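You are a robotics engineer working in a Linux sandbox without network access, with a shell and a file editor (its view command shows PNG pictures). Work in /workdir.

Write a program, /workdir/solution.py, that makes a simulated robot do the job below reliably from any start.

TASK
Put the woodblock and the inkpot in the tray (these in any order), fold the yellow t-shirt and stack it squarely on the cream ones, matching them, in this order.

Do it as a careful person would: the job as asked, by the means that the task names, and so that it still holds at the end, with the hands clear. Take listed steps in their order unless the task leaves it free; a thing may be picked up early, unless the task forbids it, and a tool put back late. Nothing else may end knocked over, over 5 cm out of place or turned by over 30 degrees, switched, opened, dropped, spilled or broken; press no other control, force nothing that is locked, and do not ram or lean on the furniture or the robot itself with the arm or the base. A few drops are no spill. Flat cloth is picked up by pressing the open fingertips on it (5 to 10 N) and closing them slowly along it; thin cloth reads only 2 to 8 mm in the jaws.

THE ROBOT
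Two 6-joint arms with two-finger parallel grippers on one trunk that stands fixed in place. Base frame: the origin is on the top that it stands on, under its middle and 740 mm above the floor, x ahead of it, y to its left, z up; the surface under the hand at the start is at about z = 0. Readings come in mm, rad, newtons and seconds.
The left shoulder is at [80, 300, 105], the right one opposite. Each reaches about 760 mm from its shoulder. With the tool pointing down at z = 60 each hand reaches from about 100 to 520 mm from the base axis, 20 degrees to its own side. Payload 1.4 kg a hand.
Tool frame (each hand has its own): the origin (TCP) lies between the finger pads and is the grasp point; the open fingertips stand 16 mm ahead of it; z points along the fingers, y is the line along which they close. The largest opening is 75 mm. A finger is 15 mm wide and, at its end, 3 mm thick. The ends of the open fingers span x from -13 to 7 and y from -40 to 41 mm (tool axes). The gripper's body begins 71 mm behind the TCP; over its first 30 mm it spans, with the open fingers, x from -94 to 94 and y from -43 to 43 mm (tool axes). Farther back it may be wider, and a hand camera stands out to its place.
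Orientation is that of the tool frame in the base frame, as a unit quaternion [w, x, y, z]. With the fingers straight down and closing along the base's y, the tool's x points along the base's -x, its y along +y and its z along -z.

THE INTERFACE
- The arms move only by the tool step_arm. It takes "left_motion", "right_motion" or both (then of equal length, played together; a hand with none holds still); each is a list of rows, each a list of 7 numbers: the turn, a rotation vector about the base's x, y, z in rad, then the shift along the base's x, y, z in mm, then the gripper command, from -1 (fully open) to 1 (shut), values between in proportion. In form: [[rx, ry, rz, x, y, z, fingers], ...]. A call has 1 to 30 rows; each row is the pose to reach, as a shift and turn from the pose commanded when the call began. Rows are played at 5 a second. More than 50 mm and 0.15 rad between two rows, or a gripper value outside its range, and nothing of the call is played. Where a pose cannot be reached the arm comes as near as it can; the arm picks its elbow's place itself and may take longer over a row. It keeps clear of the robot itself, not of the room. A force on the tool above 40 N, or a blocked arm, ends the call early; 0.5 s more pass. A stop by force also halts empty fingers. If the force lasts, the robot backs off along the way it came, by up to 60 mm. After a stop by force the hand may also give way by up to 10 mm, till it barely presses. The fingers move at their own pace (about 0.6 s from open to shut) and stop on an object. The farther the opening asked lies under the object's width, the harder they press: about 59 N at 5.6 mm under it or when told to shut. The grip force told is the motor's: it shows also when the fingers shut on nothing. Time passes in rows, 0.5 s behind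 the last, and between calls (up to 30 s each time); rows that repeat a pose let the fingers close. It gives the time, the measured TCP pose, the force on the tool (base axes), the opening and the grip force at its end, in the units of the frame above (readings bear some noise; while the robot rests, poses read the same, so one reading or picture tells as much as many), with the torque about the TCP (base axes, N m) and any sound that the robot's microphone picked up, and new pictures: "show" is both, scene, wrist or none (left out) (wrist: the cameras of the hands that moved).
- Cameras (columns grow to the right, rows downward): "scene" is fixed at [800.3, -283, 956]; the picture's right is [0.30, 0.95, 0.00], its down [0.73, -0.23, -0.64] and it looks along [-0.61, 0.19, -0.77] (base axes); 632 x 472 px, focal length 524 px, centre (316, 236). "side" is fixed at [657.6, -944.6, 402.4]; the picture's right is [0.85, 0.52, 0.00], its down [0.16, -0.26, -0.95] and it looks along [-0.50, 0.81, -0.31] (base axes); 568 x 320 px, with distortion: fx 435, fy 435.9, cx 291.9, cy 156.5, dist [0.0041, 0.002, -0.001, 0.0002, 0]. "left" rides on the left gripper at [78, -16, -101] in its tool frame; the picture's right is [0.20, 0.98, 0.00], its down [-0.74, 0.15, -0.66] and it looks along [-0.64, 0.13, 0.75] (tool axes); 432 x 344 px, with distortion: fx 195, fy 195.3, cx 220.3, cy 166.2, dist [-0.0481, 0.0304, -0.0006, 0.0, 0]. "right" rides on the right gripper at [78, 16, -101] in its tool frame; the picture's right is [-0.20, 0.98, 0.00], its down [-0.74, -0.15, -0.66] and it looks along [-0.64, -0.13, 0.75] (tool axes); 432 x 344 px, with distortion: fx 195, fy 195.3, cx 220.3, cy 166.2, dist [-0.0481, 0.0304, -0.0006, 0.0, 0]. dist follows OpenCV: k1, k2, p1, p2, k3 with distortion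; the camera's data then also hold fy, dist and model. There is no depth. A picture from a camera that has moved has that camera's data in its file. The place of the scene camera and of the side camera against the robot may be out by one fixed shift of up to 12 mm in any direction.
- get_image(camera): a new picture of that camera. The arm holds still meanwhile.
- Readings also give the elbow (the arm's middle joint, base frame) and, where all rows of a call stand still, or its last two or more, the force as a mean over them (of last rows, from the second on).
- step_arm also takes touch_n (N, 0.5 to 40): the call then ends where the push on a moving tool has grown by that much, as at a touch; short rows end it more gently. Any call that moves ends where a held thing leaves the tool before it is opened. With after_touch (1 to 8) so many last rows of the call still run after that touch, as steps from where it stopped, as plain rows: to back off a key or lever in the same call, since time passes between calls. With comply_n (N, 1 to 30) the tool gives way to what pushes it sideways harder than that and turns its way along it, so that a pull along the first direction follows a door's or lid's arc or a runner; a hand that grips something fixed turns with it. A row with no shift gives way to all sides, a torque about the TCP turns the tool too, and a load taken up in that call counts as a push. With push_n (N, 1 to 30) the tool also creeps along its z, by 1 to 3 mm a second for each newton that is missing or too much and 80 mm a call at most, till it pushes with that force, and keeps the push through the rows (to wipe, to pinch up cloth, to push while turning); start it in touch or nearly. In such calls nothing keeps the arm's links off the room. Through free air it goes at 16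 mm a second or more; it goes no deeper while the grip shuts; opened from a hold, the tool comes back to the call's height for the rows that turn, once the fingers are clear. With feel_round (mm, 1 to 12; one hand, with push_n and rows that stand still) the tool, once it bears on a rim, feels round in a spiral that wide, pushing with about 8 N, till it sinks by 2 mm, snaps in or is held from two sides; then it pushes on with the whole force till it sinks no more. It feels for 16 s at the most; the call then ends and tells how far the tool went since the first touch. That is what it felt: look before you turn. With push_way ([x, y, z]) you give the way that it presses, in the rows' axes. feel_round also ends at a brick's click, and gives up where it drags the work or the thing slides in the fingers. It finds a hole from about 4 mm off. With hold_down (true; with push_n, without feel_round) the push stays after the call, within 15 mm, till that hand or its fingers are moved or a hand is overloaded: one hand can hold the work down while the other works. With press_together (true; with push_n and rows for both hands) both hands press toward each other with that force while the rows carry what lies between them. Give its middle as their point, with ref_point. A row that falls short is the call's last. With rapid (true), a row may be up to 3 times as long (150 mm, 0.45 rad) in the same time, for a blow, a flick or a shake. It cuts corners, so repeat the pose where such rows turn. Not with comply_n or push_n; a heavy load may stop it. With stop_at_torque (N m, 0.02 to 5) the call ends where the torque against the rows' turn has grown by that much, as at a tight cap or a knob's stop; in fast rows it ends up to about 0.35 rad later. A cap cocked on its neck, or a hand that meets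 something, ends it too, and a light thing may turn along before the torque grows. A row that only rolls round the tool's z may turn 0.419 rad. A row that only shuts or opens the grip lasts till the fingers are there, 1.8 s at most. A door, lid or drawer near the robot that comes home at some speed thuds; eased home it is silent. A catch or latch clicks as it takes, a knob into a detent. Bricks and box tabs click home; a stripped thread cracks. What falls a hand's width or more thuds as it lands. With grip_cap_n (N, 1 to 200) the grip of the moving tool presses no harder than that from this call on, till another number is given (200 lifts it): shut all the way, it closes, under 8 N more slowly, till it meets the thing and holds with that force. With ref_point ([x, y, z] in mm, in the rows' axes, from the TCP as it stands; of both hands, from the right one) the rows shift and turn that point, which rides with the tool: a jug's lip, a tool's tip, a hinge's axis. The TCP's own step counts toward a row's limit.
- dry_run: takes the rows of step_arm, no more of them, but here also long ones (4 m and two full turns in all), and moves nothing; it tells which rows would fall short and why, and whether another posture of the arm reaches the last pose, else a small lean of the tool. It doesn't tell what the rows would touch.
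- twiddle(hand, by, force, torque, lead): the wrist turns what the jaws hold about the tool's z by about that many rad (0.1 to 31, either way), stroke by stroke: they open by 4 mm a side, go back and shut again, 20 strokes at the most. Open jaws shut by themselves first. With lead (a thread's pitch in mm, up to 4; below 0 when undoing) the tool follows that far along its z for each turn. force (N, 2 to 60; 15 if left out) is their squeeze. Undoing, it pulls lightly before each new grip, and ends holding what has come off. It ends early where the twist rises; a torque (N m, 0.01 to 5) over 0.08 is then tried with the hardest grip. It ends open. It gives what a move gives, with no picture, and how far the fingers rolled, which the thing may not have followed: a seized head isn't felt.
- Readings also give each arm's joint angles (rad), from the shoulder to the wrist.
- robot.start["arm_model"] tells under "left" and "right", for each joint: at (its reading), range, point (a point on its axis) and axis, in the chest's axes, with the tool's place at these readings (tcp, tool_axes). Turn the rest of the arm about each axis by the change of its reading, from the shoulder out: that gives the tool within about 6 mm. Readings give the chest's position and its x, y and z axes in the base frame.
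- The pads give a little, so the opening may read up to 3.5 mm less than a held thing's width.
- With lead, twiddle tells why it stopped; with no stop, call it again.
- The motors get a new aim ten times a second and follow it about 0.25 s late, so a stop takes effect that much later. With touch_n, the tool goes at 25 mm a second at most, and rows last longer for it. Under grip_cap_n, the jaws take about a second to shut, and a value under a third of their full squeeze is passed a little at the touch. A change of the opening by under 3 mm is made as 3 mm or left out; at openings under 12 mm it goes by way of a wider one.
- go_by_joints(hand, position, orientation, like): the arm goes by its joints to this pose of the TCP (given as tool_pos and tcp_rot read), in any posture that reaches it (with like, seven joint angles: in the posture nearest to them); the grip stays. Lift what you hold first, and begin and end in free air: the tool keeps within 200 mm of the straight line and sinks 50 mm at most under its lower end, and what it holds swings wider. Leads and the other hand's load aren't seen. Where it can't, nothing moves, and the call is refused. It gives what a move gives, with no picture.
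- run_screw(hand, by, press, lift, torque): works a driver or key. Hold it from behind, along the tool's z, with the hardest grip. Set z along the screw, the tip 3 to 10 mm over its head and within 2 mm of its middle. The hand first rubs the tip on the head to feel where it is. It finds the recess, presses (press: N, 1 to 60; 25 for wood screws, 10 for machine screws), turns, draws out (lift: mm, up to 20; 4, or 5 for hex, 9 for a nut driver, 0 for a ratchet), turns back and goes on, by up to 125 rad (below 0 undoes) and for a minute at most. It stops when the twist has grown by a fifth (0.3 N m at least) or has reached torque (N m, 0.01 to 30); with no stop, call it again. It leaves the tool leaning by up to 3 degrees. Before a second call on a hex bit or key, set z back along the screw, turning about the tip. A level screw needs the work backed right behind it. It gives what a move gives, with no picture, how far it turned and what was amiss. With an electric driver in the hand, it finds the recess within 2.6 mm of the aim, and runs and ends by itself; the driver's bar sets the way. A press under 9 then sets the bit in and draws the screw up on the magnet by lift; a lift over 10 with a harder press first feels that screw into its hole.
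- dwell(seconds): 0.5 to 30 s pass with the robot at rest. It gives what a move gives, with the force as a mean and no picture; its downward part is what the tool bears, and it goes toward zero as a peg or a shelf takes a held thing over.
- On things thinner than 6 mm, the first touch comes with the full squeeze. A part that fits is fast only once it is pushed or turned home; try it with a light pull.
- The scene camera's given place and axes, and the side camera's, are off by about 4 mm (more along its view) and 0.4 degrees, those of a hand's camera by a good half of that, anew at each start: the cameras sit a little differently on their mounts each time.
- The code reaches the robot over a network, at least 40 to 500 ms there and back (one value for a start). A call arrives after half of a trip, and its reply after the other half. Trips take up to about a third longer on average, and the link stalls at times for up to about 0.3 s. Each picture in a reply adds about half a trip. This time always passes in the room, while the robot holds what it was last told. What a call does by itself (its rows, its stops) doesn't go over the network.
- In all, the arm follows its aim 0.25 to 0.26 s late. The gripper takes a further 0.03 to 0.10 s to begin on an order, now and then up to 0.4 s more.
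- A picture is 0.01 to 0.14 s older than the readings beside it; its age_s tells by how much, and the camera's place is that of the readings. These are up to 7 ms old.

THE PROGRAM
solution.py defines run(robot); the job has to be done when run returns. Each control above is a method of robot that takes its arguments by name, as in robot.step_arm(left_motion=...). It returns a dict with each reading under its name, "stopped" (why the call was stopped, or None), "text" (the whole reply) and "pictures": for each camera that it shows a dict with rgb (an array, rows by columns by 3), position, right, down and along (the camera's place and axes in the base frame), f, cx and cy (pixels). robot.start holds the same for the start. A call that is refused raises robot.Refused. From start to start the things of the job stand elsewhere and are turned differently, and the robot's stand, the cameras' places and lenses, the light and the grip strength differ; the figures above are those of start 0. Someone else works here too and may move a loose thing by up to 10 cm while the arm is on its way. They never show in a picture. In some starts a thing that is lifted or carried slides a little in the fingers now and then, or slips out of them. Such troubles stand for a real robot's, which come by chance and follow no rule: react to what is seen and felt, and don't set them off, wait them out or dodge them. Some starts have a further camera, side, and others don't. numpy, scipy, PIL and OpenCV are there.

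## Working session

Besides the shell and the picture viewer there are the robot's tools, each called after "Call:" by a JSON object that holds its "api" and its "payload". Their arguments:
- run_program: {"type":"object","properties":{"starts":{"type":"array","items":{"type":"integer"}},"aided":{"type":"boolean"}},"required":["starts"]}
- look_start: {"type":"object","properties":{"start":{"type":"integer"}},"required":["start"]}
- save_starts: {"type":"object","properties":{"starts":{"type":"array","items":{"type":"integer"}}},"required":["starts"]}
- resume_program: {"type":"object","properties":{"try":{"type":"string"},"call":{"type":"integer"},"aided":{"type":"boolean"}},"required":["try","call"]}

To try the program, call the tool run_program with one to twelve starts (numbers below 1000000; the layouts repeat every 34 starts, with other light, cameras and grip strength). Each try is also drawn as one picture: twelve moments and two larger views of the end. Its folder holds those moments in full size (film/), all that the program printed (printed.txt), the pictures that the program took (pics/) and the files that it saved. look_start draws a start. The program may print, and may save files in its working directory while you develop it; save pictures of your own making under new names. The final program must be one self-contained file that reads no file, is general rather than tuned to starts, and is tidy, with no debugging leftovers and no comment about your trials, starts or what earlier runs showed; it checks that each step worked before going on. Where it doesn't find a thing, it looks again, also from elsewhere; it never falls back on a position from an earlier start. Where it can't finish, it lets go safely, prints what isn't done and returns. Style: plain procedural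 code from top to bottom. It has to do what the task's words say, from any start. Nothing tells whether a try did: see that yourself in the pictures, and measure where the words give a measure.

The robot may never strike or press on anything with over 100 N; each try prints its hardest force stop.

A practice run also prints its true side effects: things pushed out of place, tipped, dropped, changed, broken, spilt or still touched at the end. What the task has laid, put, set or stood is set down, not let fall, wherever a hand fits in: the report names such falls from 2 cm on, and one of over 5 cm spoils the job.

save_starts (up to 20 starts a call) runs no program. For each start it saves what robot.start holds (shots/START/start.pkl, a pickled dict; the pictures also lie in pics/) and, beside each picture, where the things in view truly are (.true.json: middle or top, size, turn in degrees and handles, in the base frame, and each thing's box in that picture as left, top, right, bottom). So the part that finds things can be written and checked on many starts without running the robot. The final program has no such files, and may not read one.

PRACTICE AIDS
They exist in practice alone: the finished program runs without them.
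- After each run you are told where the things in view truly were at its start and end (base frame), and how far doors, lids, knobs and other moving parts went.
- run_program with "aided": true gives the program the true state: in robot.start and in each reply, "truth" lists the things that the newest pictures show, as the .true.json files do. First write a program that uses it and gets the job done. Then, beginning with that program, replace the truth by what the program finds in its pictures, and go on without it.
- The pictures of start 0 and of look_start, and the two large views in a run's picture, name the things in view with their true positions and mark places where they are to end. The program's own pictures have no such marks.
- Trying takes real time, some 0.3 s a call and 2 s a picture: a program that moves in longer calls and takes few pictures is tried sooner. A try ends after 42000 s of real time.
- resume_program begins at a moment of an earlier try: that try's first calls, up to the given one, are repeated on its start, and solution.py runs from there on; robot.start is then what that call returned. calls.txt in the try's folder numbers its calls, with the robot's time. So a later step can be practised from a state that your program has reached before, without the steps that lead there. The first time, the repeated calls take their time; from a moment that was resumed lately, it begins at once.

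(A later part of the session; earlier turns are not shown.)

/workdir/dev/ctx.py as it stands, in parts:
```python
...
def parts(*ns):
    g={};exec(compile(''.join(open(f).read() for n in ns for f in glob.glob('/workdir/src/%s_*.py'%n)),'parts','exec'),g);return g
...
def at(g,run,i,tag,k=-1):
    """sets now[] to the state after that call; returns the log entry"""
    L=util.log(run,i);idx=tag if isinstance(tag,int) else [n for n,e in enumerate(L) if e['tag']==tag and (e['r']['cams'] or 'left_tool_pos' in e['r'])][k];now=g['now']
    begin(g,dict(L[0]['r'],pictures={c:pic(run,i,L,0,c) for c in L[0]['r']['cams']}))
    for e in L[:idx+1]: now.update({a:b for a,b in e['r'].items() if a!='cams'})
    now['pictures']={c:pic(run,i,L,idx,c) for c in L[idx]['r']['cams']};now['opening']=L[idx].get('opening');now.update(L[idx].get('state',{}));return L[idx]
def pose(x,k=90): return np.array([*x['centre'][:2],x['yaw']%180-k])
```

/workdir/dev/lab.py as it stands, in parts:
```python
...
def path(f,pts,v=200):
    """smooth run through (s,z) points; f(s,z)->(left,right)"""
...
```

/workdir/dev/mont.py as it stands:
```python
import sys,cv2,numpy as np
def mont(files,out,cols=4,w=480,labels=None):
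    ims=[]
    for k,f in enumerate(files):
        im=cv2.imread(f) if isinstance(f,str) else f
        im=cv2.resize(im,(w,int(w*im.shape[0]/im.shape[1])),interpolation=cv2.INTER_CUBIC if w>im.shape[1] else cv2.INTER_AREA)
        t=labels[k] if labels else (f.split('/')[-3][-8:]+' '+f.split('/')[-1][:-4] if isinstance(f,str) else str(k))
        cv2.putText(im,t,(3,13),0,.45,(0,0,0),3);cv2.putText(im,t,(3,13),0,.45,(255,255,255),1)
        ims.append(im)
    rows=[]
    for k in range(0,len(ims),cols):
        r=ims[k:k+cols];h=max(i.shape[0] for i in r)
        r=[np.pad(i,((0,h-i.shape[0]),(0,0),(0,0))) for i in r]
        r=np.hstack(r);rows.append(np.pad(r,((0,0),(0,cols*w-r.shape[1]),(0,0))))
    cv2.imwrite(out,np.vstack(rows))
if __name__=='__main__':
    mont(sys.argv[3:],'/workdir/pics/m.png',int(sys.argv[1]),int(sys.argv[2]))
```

View /workdir/pics/m.png

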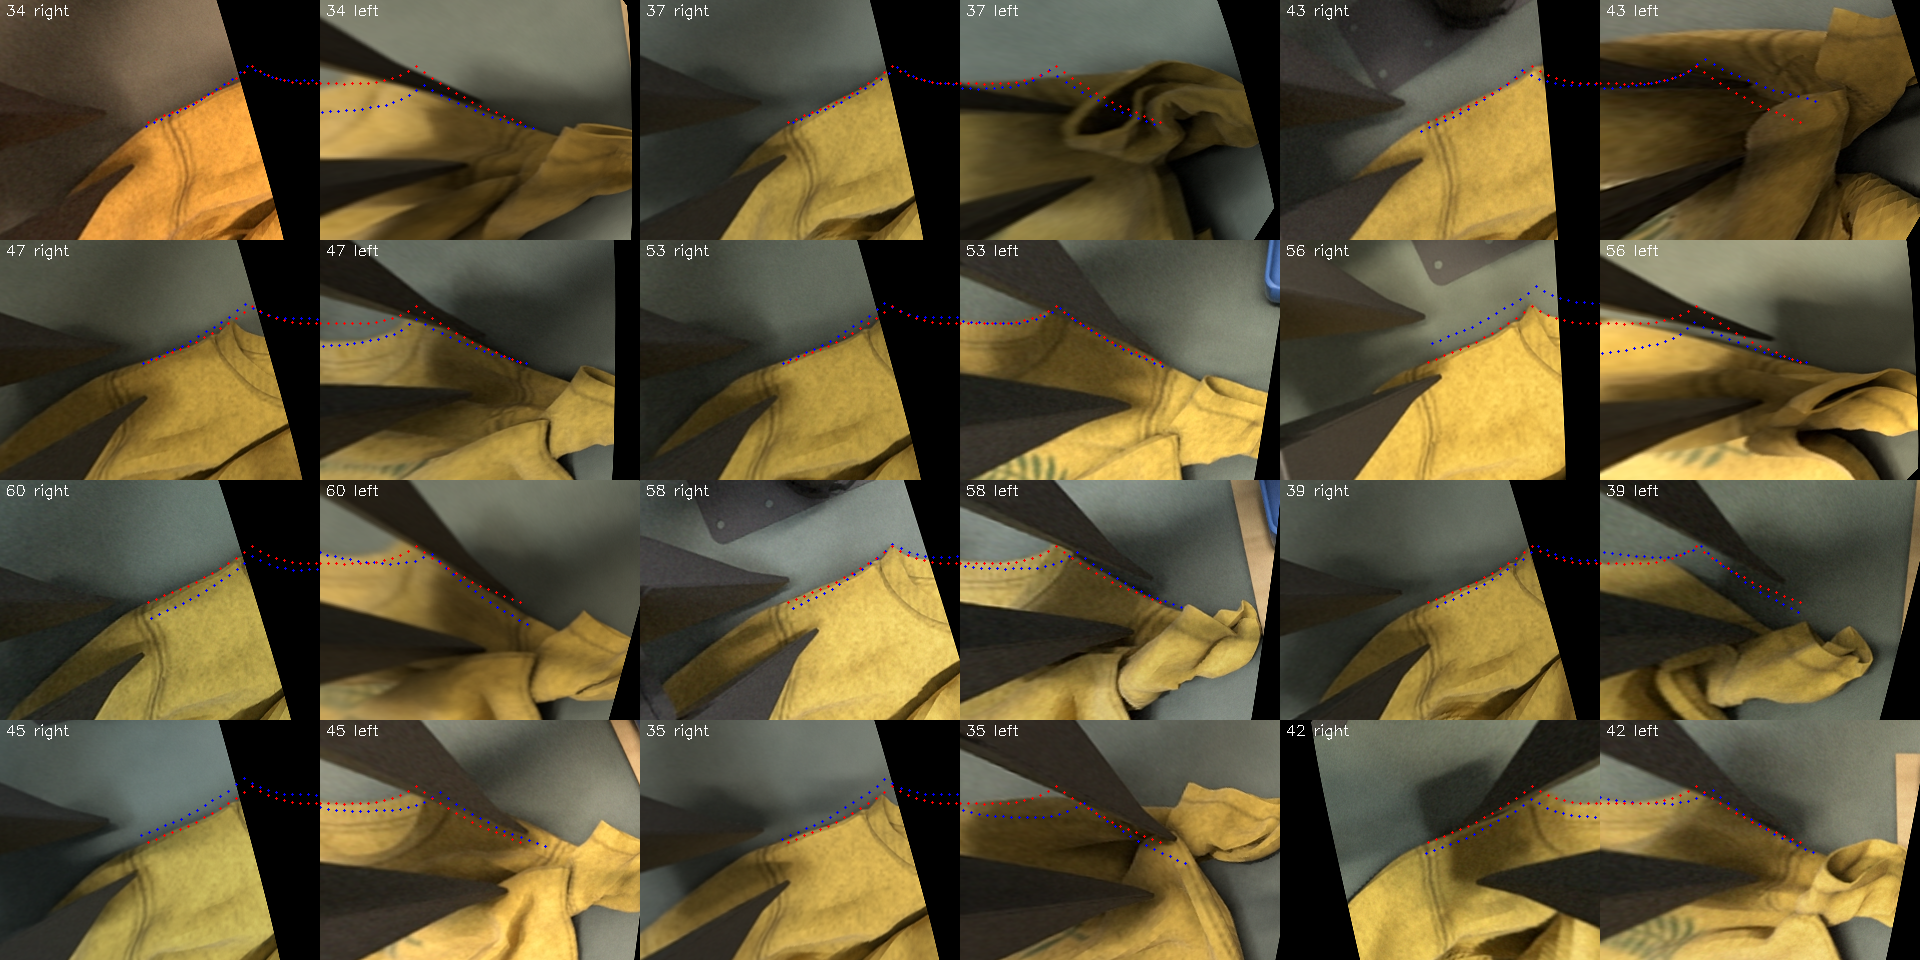

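```bash
cd /workdir; python3 - <<'E'
import sys;sys.path.insert(0,'/workdir/dev')
from ctx import *
g=parts('a','b');np.set_printoptions(suppress=True,linewidth=220)
def tru(L,n,f):
    return [x for e in L[:n+1] for x in e['r'].get('truth') or [] if f(x)][-1]
for i in (34,37,43,47,53,56,60,58,39,45,35,42):
    L=util.log(7,i);notes={n[0]:n[1:] for e in L for n in e.get('notes',[])};k=[n for n,e in enumerate(L) if e['tag']=='survey.clear_view'][-1]
    sh,tray,pile=notes['shift'];T=np.array(tru(L,k,lambda x:x['name']=='tray' and 'centre' in x)['centre'][:2]);P=pose(tru(L,k,lambda x:x['name'].startswith('fold') and x['centre'][2]>30))
    y=util.yel(L[[n for n,e in enumerate(L) if e['tag']=='shake_out.clear_view'][-1]]);c=notes['collar1'][1]
    r=lambda a:np.round(a).astype(int)
    o=[]
    for n,e in enumerate(L):
        if e['tag']=='stow.set_down' and 'left' in e['r']['cams']:
            at(g,7,i,n);f=g['find']('tray',g['look']('left'),g['tip_of']('left'),160);Tn=np.array(tru(L,n,lambda x:x['name']=='tray' and 'centre' in x)['centre'][:2])
            if f is not None: o.append(r(f[:2]-Tn).tolist())
    print(i,'cam',r(L[0]['r']['cams']['scene']['position']),'scene tray',r(tray[:2]-sh-T),'pile',r(pile-np.r_[sh,0]-P),'collar',r(g['placed'](c,13,0)-sh-y['neck'][:2]),'wrist tray',r(tray[:2]-T),o)
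E
```

```text
34 cam [  1 712 716] scene tray [-11   5] pile [-13   6   0] collar [-8  8] wrist tray [ -9 -32] [[-9, -32], [-12, -36], [-14, -40], [-4, -61], [-9, -32], [-6, -28]]
37 cam [ 828 -578  717] scene tray [  3 -31] pile [  2 -30   1] collar [  1 -17] wrist tray [ -2 -14] [[-3, -15], [-3, -16], [-2, -14], [0, -14]]
43 cam [ -52 -749  846] scene tray [ -9 -23] pile [-13 -24   2] collar [  0 -14] wrist tray [ -6 -18] [[-10, -11], [-7, -12], [-6, -18], [-5, -11]]
47 cam [  85 -783  796] scene tray [ 2 -1] pile [-1 -6  1] collar [ 2 -4] wrist tray [-1  0] [[0, 2], [1, 3], [-1, 0], [-2, 0]]
53 cam [ 368 -922 1088] scene tray [ 8 -9] pile [10 -8 -1] collar [ 8 -7] wrist tray [ 0 -4] [[-3, -1], [-4, -2], [2, -4], [-7, -47], [-1, 1], [0, -4], [0, -3]]
56 cam [ -99 -589  931] scene tray [9 0] pile [ 7 -1  0] collar [15 21] wrist tray [-3  5] [[-4, 8], [-2, 7], [-20, -56], [-4, 8], [-3, 5], [-1, 6]]
60 cam [  32 -574  944] scene tray [-1  1] pile [-3  2  1] collar [1 5] wrist tray [-2 -7] [[-9, -1], [-9, -1], [-2, -7], [0, -5]]
58 cam [ 365 -620  952] scene tray [-12 -12] pile [-16 -12   0] collar [-11  -8] wrist tray [ 2 -3] [[4, -7], [5, -6], [2, -3], [2, -6]]
39 cam [ 812 -528  720] scene tray [15 -6] pile [16 -9  2] collar [14 -3] wrist tray [0 7] [[7, 4], [7, 4], [0, 7], [-3, 0]]
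45 cam [789 323 858] scene tray [  0 -10] pile [ 7 -7  0] collar [ -3 -12] wrist tray [ -2 -16] [[-8, -15], [-6, -18], [8, -78], [-9, -19], [-2, -16], [0, -14]]
35 cam [ 472 -640  837] scene tray [ 9 -4] pile [ 9 -9  1] collar [ 9 -4] wrist tray [-4  1] [[-1, -3], [-2, -3], [-4, 1], [-4, 2]]
42 cam [ 847   15 1004] scene tray [ 5 -8] pile [ 7 -4  0] collar [ 8 -6] wrist tray [3 2] [[0, -4], [-2, -5], [3, 2], [2, 1]]
```

```bash
cd /workdir; python3 - <<'E'
import sys;sys.path.insert(0,'/workdir/dev')
from ctx import *
from scipy.optimize import least_squares
g=parts('a','b');np.set_printoptions(suppress=True,linewidth=220);ims=[];labs=[]
r=lambda a:np.round(a).astype(int).tolist()
for i in (34,37,43,47,53,56,60,58,39,45,35,42):
    L=util.log(7,i);o=[]
    for n,e in enumerate(L):
        if e['tag'] in('stow.set_down','stow.pick_up') and e['opening']['left']==0:
            at(g,7,i,n);t=g['tip_of']('left');xs=[x for x in e['r'].get('truth') or [] if x['name'] in('inkpot','woodblock') and np.linalg.norm(np.array(x['centre'])-t)<45]
            if xs: o.append('%s%s%s'%(e['tag'][5],xs[0]['name'][0],r(np.array(xs[0]['centre'])-t)))
    print(i,*o)
    if i in(34,45):
        k=[n for n,e in enumerate(L) if e['tag']=='stow.set_down'][-1];e=at(g,7,i,k);cam=g['look']('left');im=cam['rgb'][...,::-1].copy();T=[x for x in e['r']['truth'] if x['name']=='tray' and 'centre' in x][0];f=g['find']('tray',cam,g['tip_of']('left'),160)
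        for fr,col in((pose(T),(0,0,255)),(f,(0,255,0))): cv2.polylines(im,[g['project'](cam,g['at_height']([g['placed'](fr,*c) for c in g['SHAPES']['tray'][0]],28))[0].astype(np.int32)],True,col,1)
        ims.append(im)
cv2.imwrite('pics/m.png',np.hstack(ims))
E
```

```text
34 pi[-2, 1, 5] si[12, 24, 2] si[13, 24, 2] si[14, 25, 2] pw[-2, -3, -1] pw[-2, -1, 5] sw[6, 22, 4] sw[8, 23, 3] sw[7, 23, 4]
37 pi[-2, 3, 6] si[2, 11, -5] si[2, 13, -5] pw[-2, 0, 1] sw[1, 9, -2] sw[1, 9, -1]
43 pi[4, 3, 5] si[11, 7, -1] si[11, 9, -1] pw[0, 3, 3] pw[1, 4, 3] sw[11, 9, -1] sw[11, 10, 0]
47 pi[0, 1, 5] si[-1, -4, 2] si[-2, -5, 2] pw[0, 2, 3] sw[1, -3, 2] sw[1, -2, 1]
53 pi[2, 0, 8] si[4, 0, 8] si[4, 0, 8] pw[-2, 0, 3] sw[4, 2, 0] sw[2, 1, 1] sw[3, 1, 1] sw[1, -1, 3] pw[-6, 2, 3] sw[-2, 1, 4] sw[-3, 1, 4]
56 pi[4, -1, 6] si[3, -7, 3] si[2, -7, 2] pw[1, -2, 4] sw[1, -5, 0] sw[1, -7, -1] sw[0, -6, 0] sw[0, -4, 0]
60 pi[0, 0, 5] si[6, 1, 1] si[5, 2, 1] pw[5, -4, -4] sw[4, 2, -8] sw[4, 2, -8]
58 pi[-1, -1, 7] si[-2, 4, 5] si[-3, 3, 6] pw[-2, 1, 3] sw[-3, 3, 4] sw[-4, 3, 4]
39 pi[0, 0, 10] si[-2, -1, 9] si[-2, 0, 8] pw[-2, 1, 6] sw[-2, -2, 8] sw[0, -1, 7]
45 pi[0, -1, 4] si[8, 9, 2] si[7, 10, 2] pw[-3, -4, 3] sw[7, 10, 4] sw[8, 9, 5] sw[6, 10, 5] sw[6, 10, 5]
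35 pi[0, -4, 5] si[-1, 2, 5] si[-1, 2, 6] pw[0, -3, -5] sw[-2, 0, -2] sw[-1, 0, -3]
42 pi[-1, -2, 5] si[0, 2, 5] si[0, 2, 6] pw[-2, -5, -1] pw[0, -1, -3] sw[2, 2, -3] sw[2, 0, -3]
```

View /workdir/pics/m.png

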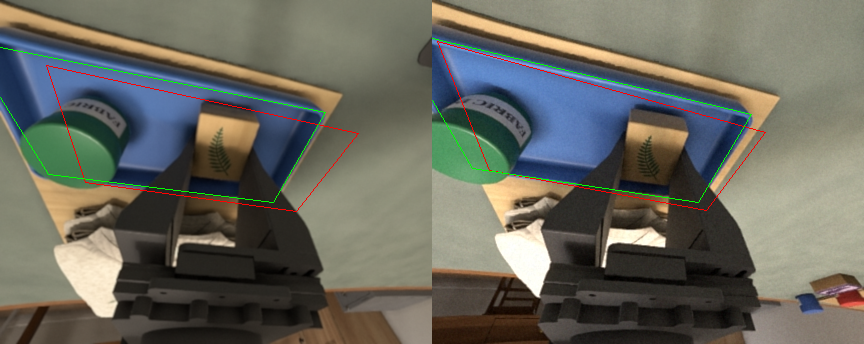

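```bash
cd /workdir; ls; wc -l src/*
```

```text
dev
pics
runs
shots
solution.py
src
start0
truths.txt
  269 src/a_arms.py
  237 src/b_eyes.py
  106 src/c_hands.py
   97 src/d_things.py
  164 src/e_shirt.py
   36 src/f_run.py
  909 total
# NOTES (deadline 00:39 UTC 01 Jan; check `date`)
## Simulator cost
- run_program: 12 starts run in PARALLEL, ~50 real s per sim s (30 alone); cloth at rest ~6. push_n pinches are very slow (4-13 sim s). Reply is ~1000 tokens/start + prints -> print little, log to log.pkl.
- A row out of reach ends the call with stopped=None (text has 'out of reach'); own IK in dev/kin.py matches readings.
- "arm would meet the robot's body" when right TCP is within ~150 mm of its base (60,-300).
## Layouts (34, shots/N has start.pkl + truth; truths.txt)
- heap has the same shape in all layouts (shift + yaw 142..177 of centre->neck). Heap frame u->neck: sleeve C corner (78,-98), other C corner (118,-27), sleeve D corner (-94,79); truth own C (72,-84), D (-72,61).
- table front edge x=480..580, right edge y=-770..-420; board right edge y=-162..+255 (mostly ~-110), pile y=-27..376, collar of the pile toward the robot. Arm plate x<100,y -400..-200.
- left arm pinch reach r<=640 from (60,300) (tilt<=35-40, camera low), tool-down reach 468.
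## Shirt: two-layer tube, body ~325 wide x ~440, sleeves droop, span ~500, fern on front. Target 189x229.
- run 004: right drags C to the left arm, left pinches C, right pinches D, lift+stretch (span 450-490), drag toward robot -> nearly flat, FRONT UP, collar (100 mm) flopped under, sleeve C often twisted. Hanging, front faces +x.
## Files: dev/kin.py (ik/fk), dev/lib1.py (motion lib), dev/util.py (proj, topview, log, pics), dev/mont.py, dev/fake.py
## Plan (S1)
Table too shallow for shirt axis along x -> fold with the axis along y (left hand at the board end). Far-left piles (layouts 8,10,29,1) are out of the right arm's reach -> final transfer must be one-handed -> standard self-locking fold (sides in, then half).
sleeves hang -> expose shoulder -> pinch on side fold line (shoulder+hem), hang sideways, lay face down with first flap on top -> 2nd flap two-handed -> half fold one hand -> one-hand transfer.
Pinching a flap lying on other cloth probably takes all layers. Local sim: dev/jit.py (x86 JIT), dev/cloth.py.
## Context 2: use 23:42 UTC 31 Dec as the hard deadline.
P8 (primary): A drag C, B sleeve hang+lay, mid-pinch half fold (2 hands, lay away from robot, chest up), pinch on side fold line (collar end + fold end), Z-lay on the pile.
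```

```bash
cd /workdir; cat src/a_arms.py src/c_hands.py
```

```text
import cv2
import numpy as np
from scipy.spatial.transform import Rotation

# Lengths are in mm and angles in degrees, in the base frame.
HANDS = ("left", "right")
OTHER = {"left": "right", "right": "left"}
BASE = {"left": np.array([60.0, 300.0, 0.0]), "right": np.array([60.0, -300.0, 0.0])}
DOWN = np.diag([-1.0, 1.0, -1.0])
TIP = 16.0
UPPER_ARM, FOREARM, WRIST, KNEE = 264.0, 252.3, 74.1, 0.24
WRIST_TO_TIP = np.array([44.0, 0.0, 166.3 + TIP])
LIMITS = np.array([[-2.58, 2.58], [-1.536, 2.059], [0.035, 3.054],
                   [-1.536, 1.536], [-1.536, 1.536], [-2.059, 2.059]])
# Balls that cover a hand (tool axes, from the fingertips) and their radii; the arm's balls follow.
HAND_BALLS = np.array([[-3, 0, -18], [-24, 0, -56], [-20, -30, -98], [-20, 30, -98], [-68, -30, -98], [-68, 30, -98],
                       [-44, 0, -145], [-44, 0, -185], [80, 0, -120], [25, 0, -137]], float)
RADII = np.array([18, 34, 30, 30, 30, 30, 36, 42, 22, 16, 42, 44, 36, 36, 44, 50, 36, 36, 46], float)
LEANS, SWAYS = np.arange(-45.0, 106.0, 5.0), np.arange(-75.0, 76.0, 5.0)

now = {}


class Trouble(Exception):
    """A step has failed in a way that trying again has not mended."""


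# ---------------------------------------------------------------- geometry

def wrap(angle):
    return (angle + 180.0) % 360.0 - 180.0


def unit(heading):
    return np.array([np.cos(np.radians(heading)), np.sin(np.radians(heading))])


def heading_of(vector):
    return np.degrees(np.arctan2(vector[1], vector[0]))


def placed(frame, along, across):
    """The point so far along a frame's axis and so far to its left; a frame is (x, y, heading)."""
    return np.asarray(frame[:2]) + along * unit(frame[2]) + across * unit(frame[2] + 90)


def in_frame(frame, points):
    return (np.asarray(points)[..., :2] - frame[:2]) @ np.array([unit(frame[2]), unit(frame[2] + 90)]).T


def radial(hand, point):
    return heading_of(np.asarray(point[:2]) - BASE[hand][:2])


def attitude(yaw, lean, sway):
    """Tool axes. The fingers close along yaw + 90, lean toward yaw and sway toward yaw + 90."""
    lean, sway = np.broadcast_arrays(np.radians(lean), np.radians(sway))
    tilt = Rotation.from_rotvec(np.stack([sway, -lean, 0 * lean], -1).reshape(-1, 3)).as_matrix()
    turn = Rotation.from_rotvec([0, 0, np.radians(yaw)]).as_matrix()
    return (turn @ tilt @ DOWN).reshape(lean.shape + (3, 3))


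# ---------------------------------------------------------------- the arms

def tool_axes(hand):
    return Rotation.from_quat(np.roll(now[hand + "_tcp_rot"], -1)).as_matrix()


def tip_of(hand):
    return np.array(now[hand + "_tool_pos"]) + TIP * tool_axes(hand)[:, 2]


def attitude_of(hand):
    """Yaw, lean and sway of a hand as it stands."""
    axes = tool_axes(hand)
    pivot = np.cross([0, 0, -1], axes[:, 2])
    tilt = pivot * np.arccos(np.clip(-axes[2, 2], -1, 1)) / max(np.linalg.norm(pivot), 1e-9)
    yaw = heading_of(-Rotation.from_rotvec(-tilt).apply(axes[:, 0]))
    yaw = radial(hand, tip_of(hand)) + wrap(yaw - radial(hand, tip_of(hand)))
    return yaw, -np.degrees(tilt[:2] @ unit(yaw + 90)), np.degrees(tilt[:2] @ unit(yaw))


def arm_shape(hand, tip, axes):
    """For fingertips at tip with any number of attitudes: the strain of each, and the arm's balls."""
    wrist = tip - axes @ WRIST_TO_TIP - BASE[hand]
    swing = np.arctan2(wrist[..., 1], wrist[..., 0])
    c, s = np.cos(swing)[..., None], np.sin(swing)[..., None]
    ahead, aside = c * axes[..., 0, :] + s * axes[..., 1, :], c * axes[..., 1, :] - s * axes[..., 0, :]
    pitch = np.arctan2(ahead[..., 2], axes[..., 2, 2])
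    pitch = pitch + 2 * np.pi * (pitch < -1)
    r = np.hypot(wrist[..., 0], wrist[..., 1]) - 20 - WRIST * np.sin(pitch)
    z = wrist[..., 2] - 105 - WRIST * np.cos(pitch)
    span = np.hypot(r, z)
    bend = np.arccos(np.clip((span ** 2 - UPPER_ARM ** 2 - FOREARM ** 2) / (2 * UPPER_ARM * FOREARM), -1, 1))
    lift = np.arctan2(r, z) - np.arctan2(FOREARM * np.sin(bend), UPPER_ARM + FOREARM * np.cos(bend))
    joints = np.stack([swing, lift, bend + KNEE, pitch - lift - bend - KNEE, np.arcsin(np.clip(-aside[..., 2], -1, 1)),
                       np.arctan2(aside[..., 0], aside[..., 1])], -1)
    margin = np.minimum(joints - LIMITS[:, 0], LIMITS[:, 1] - joints).min(-1)
    elbow = UPPER_ARM * np.stack([np.sin(lift), np.cos(lift)], -1)
    knee = elbow - 55 * np.stack([np.cos(lift + bend + KNEE), -np.sin(lift + bend + KNEE)], -1)
    end = np.stack([r, z], -1)
    motor = end + np.stack([WRIST * np.sin(pitch) - 64 * np.cos(pitch), WRIST * np.cos(pitch) + 64 * np.sin(pitch)], -1)
    links = np.stack([motor, end, (2 * end + knee) / 3, (end + 2 * knee) / 3, knee, elbow, elbow * 0.68, elbow * 0.36,
                      elbow * 0], -2) + [20, 105]
    links = np.stack([c * links[..., 0], s * links[..., 0], links[..., 1]], -1) + BASE[hand]
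    balls = np.concatenate([tip + np.einsum("...ij,kj->...ki", axes, HAND_BALLS), links], -2)
    own = gap(balls[..., :10, :], RADII[:10], balls[..., -3:, :], RADII[-3:])
    pole = (np.hypot(balls[..., 0], balls[..., 1]) - RADII).min(-1) - 45
    floor = (balls[..., 2:, 2] - RADII[2:]).min(-1) - 45
    strain = (barrier(margin, 0.16, 0.03) + barrier(UPPER_ARM + FOREARM - span, 32, 6) + barrier(own, 45, 20)
              + barrier(pole, 20, 0) + barrier(floor, 15, -25) + barrier(np.hypot(wrist[..., 0], wrist[..., 1]), 100, 30))
    return strain, balls


def barrier(value, easy, hard):
    """A cost that is 0 from easy on, 1 at hard, and grows steeply beyond."""
    excess = np.maximum((easy - value) / (easy - hard), 0)
    return excess ** 2 + 10 * np.maximum(excess - 1, 0)


def gap(balls, radii, others, other_radii):
    square = ((balls ** 2).sum(-1)[..., None] + (others ** 2).sum(-1)[..., None, :]
              - 2 * balls @ np.swapaxes(others, -1, -2))
    return (np.sqrt(np.maximum(square, 0)) - radii[:, None] - other_radii).min((-1, -2))


def crowding(balls, others):
    return barrier(gap(balls, RADII, others, RADII), 45, 12)


def balls_of(hand):
    return arm_shape(hand, tip_of(hand), tool_axes(hand))[1]


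def grip_options(hand, point, yaws):
    """Level attitudes at a point for these (yaw, cost), the easiest first: (cost, yaw, lean, balls)."""
    leans = np.arange(-30.0, 46.0, 5.0)
    options = []
    for yaw, cost in yaws:
        costs = cost + (leans / 50) ** 2 + ((yaw - radial(hand, point)) / 150) ** 2
        for rise in (35, 0):
            strain, balls = arm_shape(hand, np.add(point, [0, 0, rise]), attitude(yaw, leans, 0))
            costs = costs + strain
        options += zip(costs, [yaw] * len(leans), leans, balls)
    return sorted(options, key=lambda option: option[0])[:80]


def yaws_for(hand, point, closing, slack):
    """The yaws that close the fingers along this heading, or within slack of it, each with its cost."""
    return [(radial(hand, point) + wrap(closing - 90 + half_turn + off - radial(hand, point)), (off / 25) ** 2)
            for half_turn in (0, 180) for off in np.arange(-slack, slack + 1, 5)]


def best_grips(options):
    """Of each hand's options, those that are easiest together: their cost, the yaws and the leans."""
    lists = list(options.values())
    total = np.array([option[0] for option in lists[0]])
    if len(lists) == 2:
        first, second = (np.array([option[3] for option in each]) for each in lists)
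        total = total[:, None] + [option[0] for option in lists[1]] + crowding(first[:, None], second)
    picks = {hand: options[hand][k] for hand, k in zip(options, np.unravel_index(total.argmin(), total.shape))}
    return total.min(), {hand: picks[hand][1] for hand in picks}, {hand: picks[hand][2] for hand in picks}


def easiest_leans(costs, first):
    """The smooth sequence of (lean, sway) from first on that has the least sum of the rows' costs."""
    total = costs[0] + ((LEANS[:, None] - first[0]) ** 2 + (SWAYS - first[1]) ** 2) / 150
    total[(abs(LEANS[:, None] - first[0]) > 18) | (abs(SWAYS - first[1]) > 18)] += 1e4
    steps = np.arange(-3, 4)
    effort = (steps[:, None] ** 2 + steps ** 2).ravel() / 12
    choices = []
    for cost in costs[1:]:
        near = np.lib.stride_tricks.sliding_window_view(np.pad(total, 3, constant_values=1e9), (7, 7))
        near = near.reshape(total.shape + (49,)) + effort
        choices.append(near.argmin(-1))
        total = near.min(-1) + cost
    cells = [np.unravel_index(total.argmin(), total.shape)]
    for choice in reversed(choices):
        i, j = cells[-1]
        cells.append((i + choice[i, j] // 7 - 3, j + choice[i, j] % 7 - 3))
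    return cells[::-1]


def sample_ways(ways, speed):
    """Rows (x, y, z, yaw, opening) through the waypoints, equally many for each hand."""
    rows = {hand: [np.array([*tip_of(hand), attitude_of(hand)[0], now["opening"][hand]])] for hand in ways}
    for k in range(max(len(way) for way in ways.values())):
        goals = {}
        for hand, way in ways.items():
            goals[hand] = rows[hand][-1].copy()
            given = way[min(k, len(way) - 1)]
            goals[hand][:len(given)] = given
        count = max(max(np.linalg.norm(goals[hand][:3] - rows[hand][-1][:3]) / (speed / 5),
                        abs(goals[hand][3] - rows[hand][-1][3]) / 15, 1) for hand in ways)
        for hand in ways:
            rows[hand] += list(np.linspace(rows[hand][-1], goals[hand], int(np.ceil(count - 0.2)) + 1)[1:])
    return {hand: np.array(rows[hand][1:]) for hand in ways}


def plan(ways, speed, leans):
    """Rows (tip, axes, opening) for each hand, leant so as to reach and to keep clear of the other arm."""
    rows = sample_ways(ways, speed)
    spare = max([np.ceil(max(abs(attitude_of(hand)[1] - lean), abs(attitude_of(hand)[2])) / 15) - len(rows[hand])
                 for hand, lean in leans.items()] + [0])
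    axes, costs, balls, chosen = {}, {}, {}, {}
    for hand in ways:
        rows[hand] = np.vstack([rows[hand][:1]] * int(spare) + [rows[hand]])
        wish = ((LEANS[:, None] - leans.get(hand, 0)) ** 2 + SWAYS ** 2) / 90 ** 2
        axes[hand] = np.array([attitude(row[3], LEANS[:, None], SWAYS) for row in rows[hand]])
        strains, balls[hand] = zip(*[arm_shape(hand, row[:3], each) for row, each in zip(rows[hand], axes[hand])])
        costs[hand] = np.array(strains) + wish
        if len(ways) == 2 and not any(now["opening"].values()):
            # Fingers that tilt along the line between the hands twist the cloth that they carry.
            line = unit(heading_of(rows["left"][-1] - rows["right"][-1]))
            costs[hand] += (axes[hand][..., :2, 2] @ line / 0.7) ** 2
        if hand in leans:
            costs[hand][-1] += 1e3 * (wish > 1e-6)
    count = len(rows[hand])
    taken = {hand: [balls_of(hand)] * count for hand in HANDS if hand not in ways}
    for hand in list(ways) * len(ways):
        crowd = [crowding(mine, others) for mine, others in zip(balls[hand], taken.get(OTHER[hand], []))]
        total = costs[hand] + (np.array(crowd) if crowd else 0)
        chosen[hand] = easiest_leans(total, attitude_of(hand)[1:])
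        taken[hand] = [each[cell] for each, cell in zip(balls[hand], chosen[hand])]
        now.setdefault("strain", {})[hand] = [round(float(each[cell]), 1) for each, cell in zip(total, chosen[hand])]
    return {hand: [(row[:3], each[cell], row[4]) for row, each, cell in zip(rows[hand], axes[hand], chosen[hand])]
            for hand in ways}


def play(rows, **options):
    """Runs rows (tip, axes, opening) as shifts from where the hands stand; tells whether they ran through."""
    count = len(next(iter(rows.values())))
    for first in range(0, count, 30):
        call = dict(options)
        if first + 30 < count:
            call.pop("show", None)
        for hand in rows:
            here, facing = np.array(now[hand + "_tool_pos"]), tool_axes(hand)
            motion = [[*Rotation.from_matrix(axes @ facing.T).as_rotvec(), *(tip - TIP * axes[:, 2] - here),
                       1 - opening / 37.5] for tip, axes, opening in rows[hand][first:first + 30]]
            call[hand + "_motion"] = np.array(motion).tolist()
            now["opening"][hand] = rows[hand][first:first + 30][-1][2]
        if "push_n" not in call and "touch_n" not in call:
            call["rapid"] = True
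        now.update({"pictures": {}} | now["robot"].step_arm(**call))
        if now["stopped"] or "out of reach" in now["text"]:
            return False
    return True


def soften(rows):
    """The rows, with more put in wherever a turn between two of them would be too long for the arm."""
    last = {hand: (tip_of(hand), tool_axes(hand)) for hand in rows}
    result = {hand: [] for hand in rows}
    for step in zip(*rows.values()):
        turns = {hand: Rotation.from_matrix(row[1] @ last[hand][1].T).as_rotvec() for hand, row in zip(rows, step)}
        parts = 1 + int(max(np.linalg.norm(turn) for turn in turns.values()) / 0.44)
        for hand, (tip, axes, opening) in zip(rows, step):
            for share in np.arange(1, parts + 1) / parts:
                result[hand].append((last[hand][0] + share * (tip - last[hand][0]),
                                     Rotation.from_rotvec(share * turns[hand]).as_matrix() @ last[hand][1], opening))
            last[hand] = (tip, axes)
    return result


def move(ways, speed=350, leans=None, wait=0, **options):
    """Takes the fingertips through waypoints (x, y, z[, yaw[, opening]]); a hand in leans ends level with that lean."""
    rows = soften(plan(ways, speed, leans or {}))
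    return play({hand: rows[hand] + rows[hand][-1:] * wait for hand in rows}, **options)


# ---------------------------------------------------------------- moves of the hands

TRAVEL, HOVER = 140.0, 36.0
PINCH_FORCE = 8


def here(hand):
    return np.array([*tip_of(hand), attitude_of(hand)[0]])


def holds(hand):
    return now["opening"][hand] == 0 and now[hand + "_grip_width"] > 1


def swing(hand, goal, yaw, opening):
    """Waypoints up to the height of travel and round the arm's base to goal."""
    start = here(hand)
    start[2] = max(start[2], TRAVEL)
    polar = [(np.linalg.norm(point[:2] - BASE[hand][:2]), radial(hand, point), point[2], roll - radial(hand, point))
             for point, roll in ((start, start[3]), (np.asarray(goal), yaw))]
    return [start] + [(*(BASE[hand][:2] + r * unit(heading)), z, heading + roll, opening)
                      for r, heading, z, roll in np.linspace(*polar, 4)[1:]]


def hidden(balls, points):
    """Which of the points an arm hides from the scene camera."""
    rays = points - now["scene"]["position"]
    rays /= np.linalg.norm(rays, axis=1, keepdims=True)
    centres = balls - now["scene"]["position"]
    return ((centres ** 2).sum(1) - (rays @ centres.T) ** 2 < (RADII + 15) ** 2).any(1)


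def parking(hand, points):
    """Waypoints to the nearest place where an arm hides least of these points."""
    options = []
    for heading in range(-105, 61, 15) if hand == "right" else range(-30, 61, 15):
        for reach in (220, 380) if heading <= 30 else (220,):
            tip = np.array([*(BASE[hand][:2] + reach * unit(heading)), 170])
            strain, balls = arm_shape(hand, tip, attitude(heading, 10, 0))
            cost = hidden(balls, points).mean() + np.linalg.norm(tip - tip_of(hand)) / 8000
            options.append((cost + strain / 10 + (abs(tip[1]) < 140), heading, *tip))
    _, heading, *tip = min(options)
    return swing(hand, tip, heading, now["opening"][hand])


def clear_view(frame, length, width, z):
    """The scene camera's picture of a rectangle, taken with the arms out of the way; of two if one will not do."""
    points = at_height([placed(frame, a * length, b * width) for a in np.linspace(-0.5, 0.5, 9)
                        for b in np.linspace(-0.5, 0.5, 9)], z)
    views = []
    while len(views) < 2 and len(points) > 4:
        move({hand: parking(hand, points) for hand in HANDS}, 600, show="scene")
        views.append(look("scene"))
        points = points[hidden(balls_of("left"), points) | hidden(balls_of("right"), points)]
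    first, last = views[0], views[-1]
    return first | {key: np.where(first["free"], first[key], last[key]) for key in ("warm", "golden", "bright", "free")}


def let_go(hands, opening=40):
    """Opens the fingers where they are and draws them up."""
    play({hand: [(tip_of(hand) + [0, 0, rise], tool_axes(hand), opening) for rise in (0, 0, 12, 40)]
          for hand in hands}, show="wrist")


def giving_way(ways):
    """The ways, and for a hand that holds cloth one that stays in place, so that it may tilt out of the way."""
    return {hand: [tip_of(hand)] for hand in HANDS if holds(hand)} | ways


def hover(points, yaws, z, openings):
    """Brings open hands just over their points, each with the easiest of its yaws; returns their leans."""
    _, yaws, leans = best_grips({hand: grip_options(hand, (*points[hand], z), yaws[hand]) for hand in points})
    ways = {hand: swing(hand, (*point, 110 + z / 2), yaws[hand], openings[hand]) + [(*point, z + HOVER)]
            for hand, point in points.items()}
    move(giving_way(ways), 500, leans, wait=1, show="wrist")
    return leans


def pinch(points, z, leans):
    """Presses the open fingertips on the cloth and shuts them; a hand that comes up empty tries again, harder."""
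    openings = dict(now["opening"])
    for force in (PINCH_FORCE, 10, 10):
        move(giving_way({hand: [(*point, z + 7)] for hand, point in points.items()}), 100, leans, show="wrist")
        play({hand: [(tip_of(hand), tool_axes(hand), share * openings[hand]) for share in (1, 1, 1, 0.6, 0.25, 0)]
              for hand in points}, push_n=force, push_way=[0, 0, -1], show="wrist")
        points = {hand: point for hand, point in points.items() if not holds(hand)}
        if not points:
            return
        let_go(points, max(openings[hand] for hand in points) + 8)
        openings = dict(now["opening"])
    raise Trouble("the fingers do not get hold of the shirt")


def carry(ways, speed, **options):
    """Moves hands that hold the shirt, and makes sure that they still do."""
    move(ways, speed, **options)
    if not all(holds(hand) or now["opening"][hand] > 0 for hand in ways):
        raise Trouble("the shirt has slipped out of the fingers")


def together(frame, places, yaws, path):
    """Waypoints for hands at their places in a frame, as that is taken through (along, across, height)."""
    return {hand: [(*placed(frame, along + a, across + b), z, yaws[hand]) for a, b, z in path]
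            for hand, (along, across) in places.items()}
```

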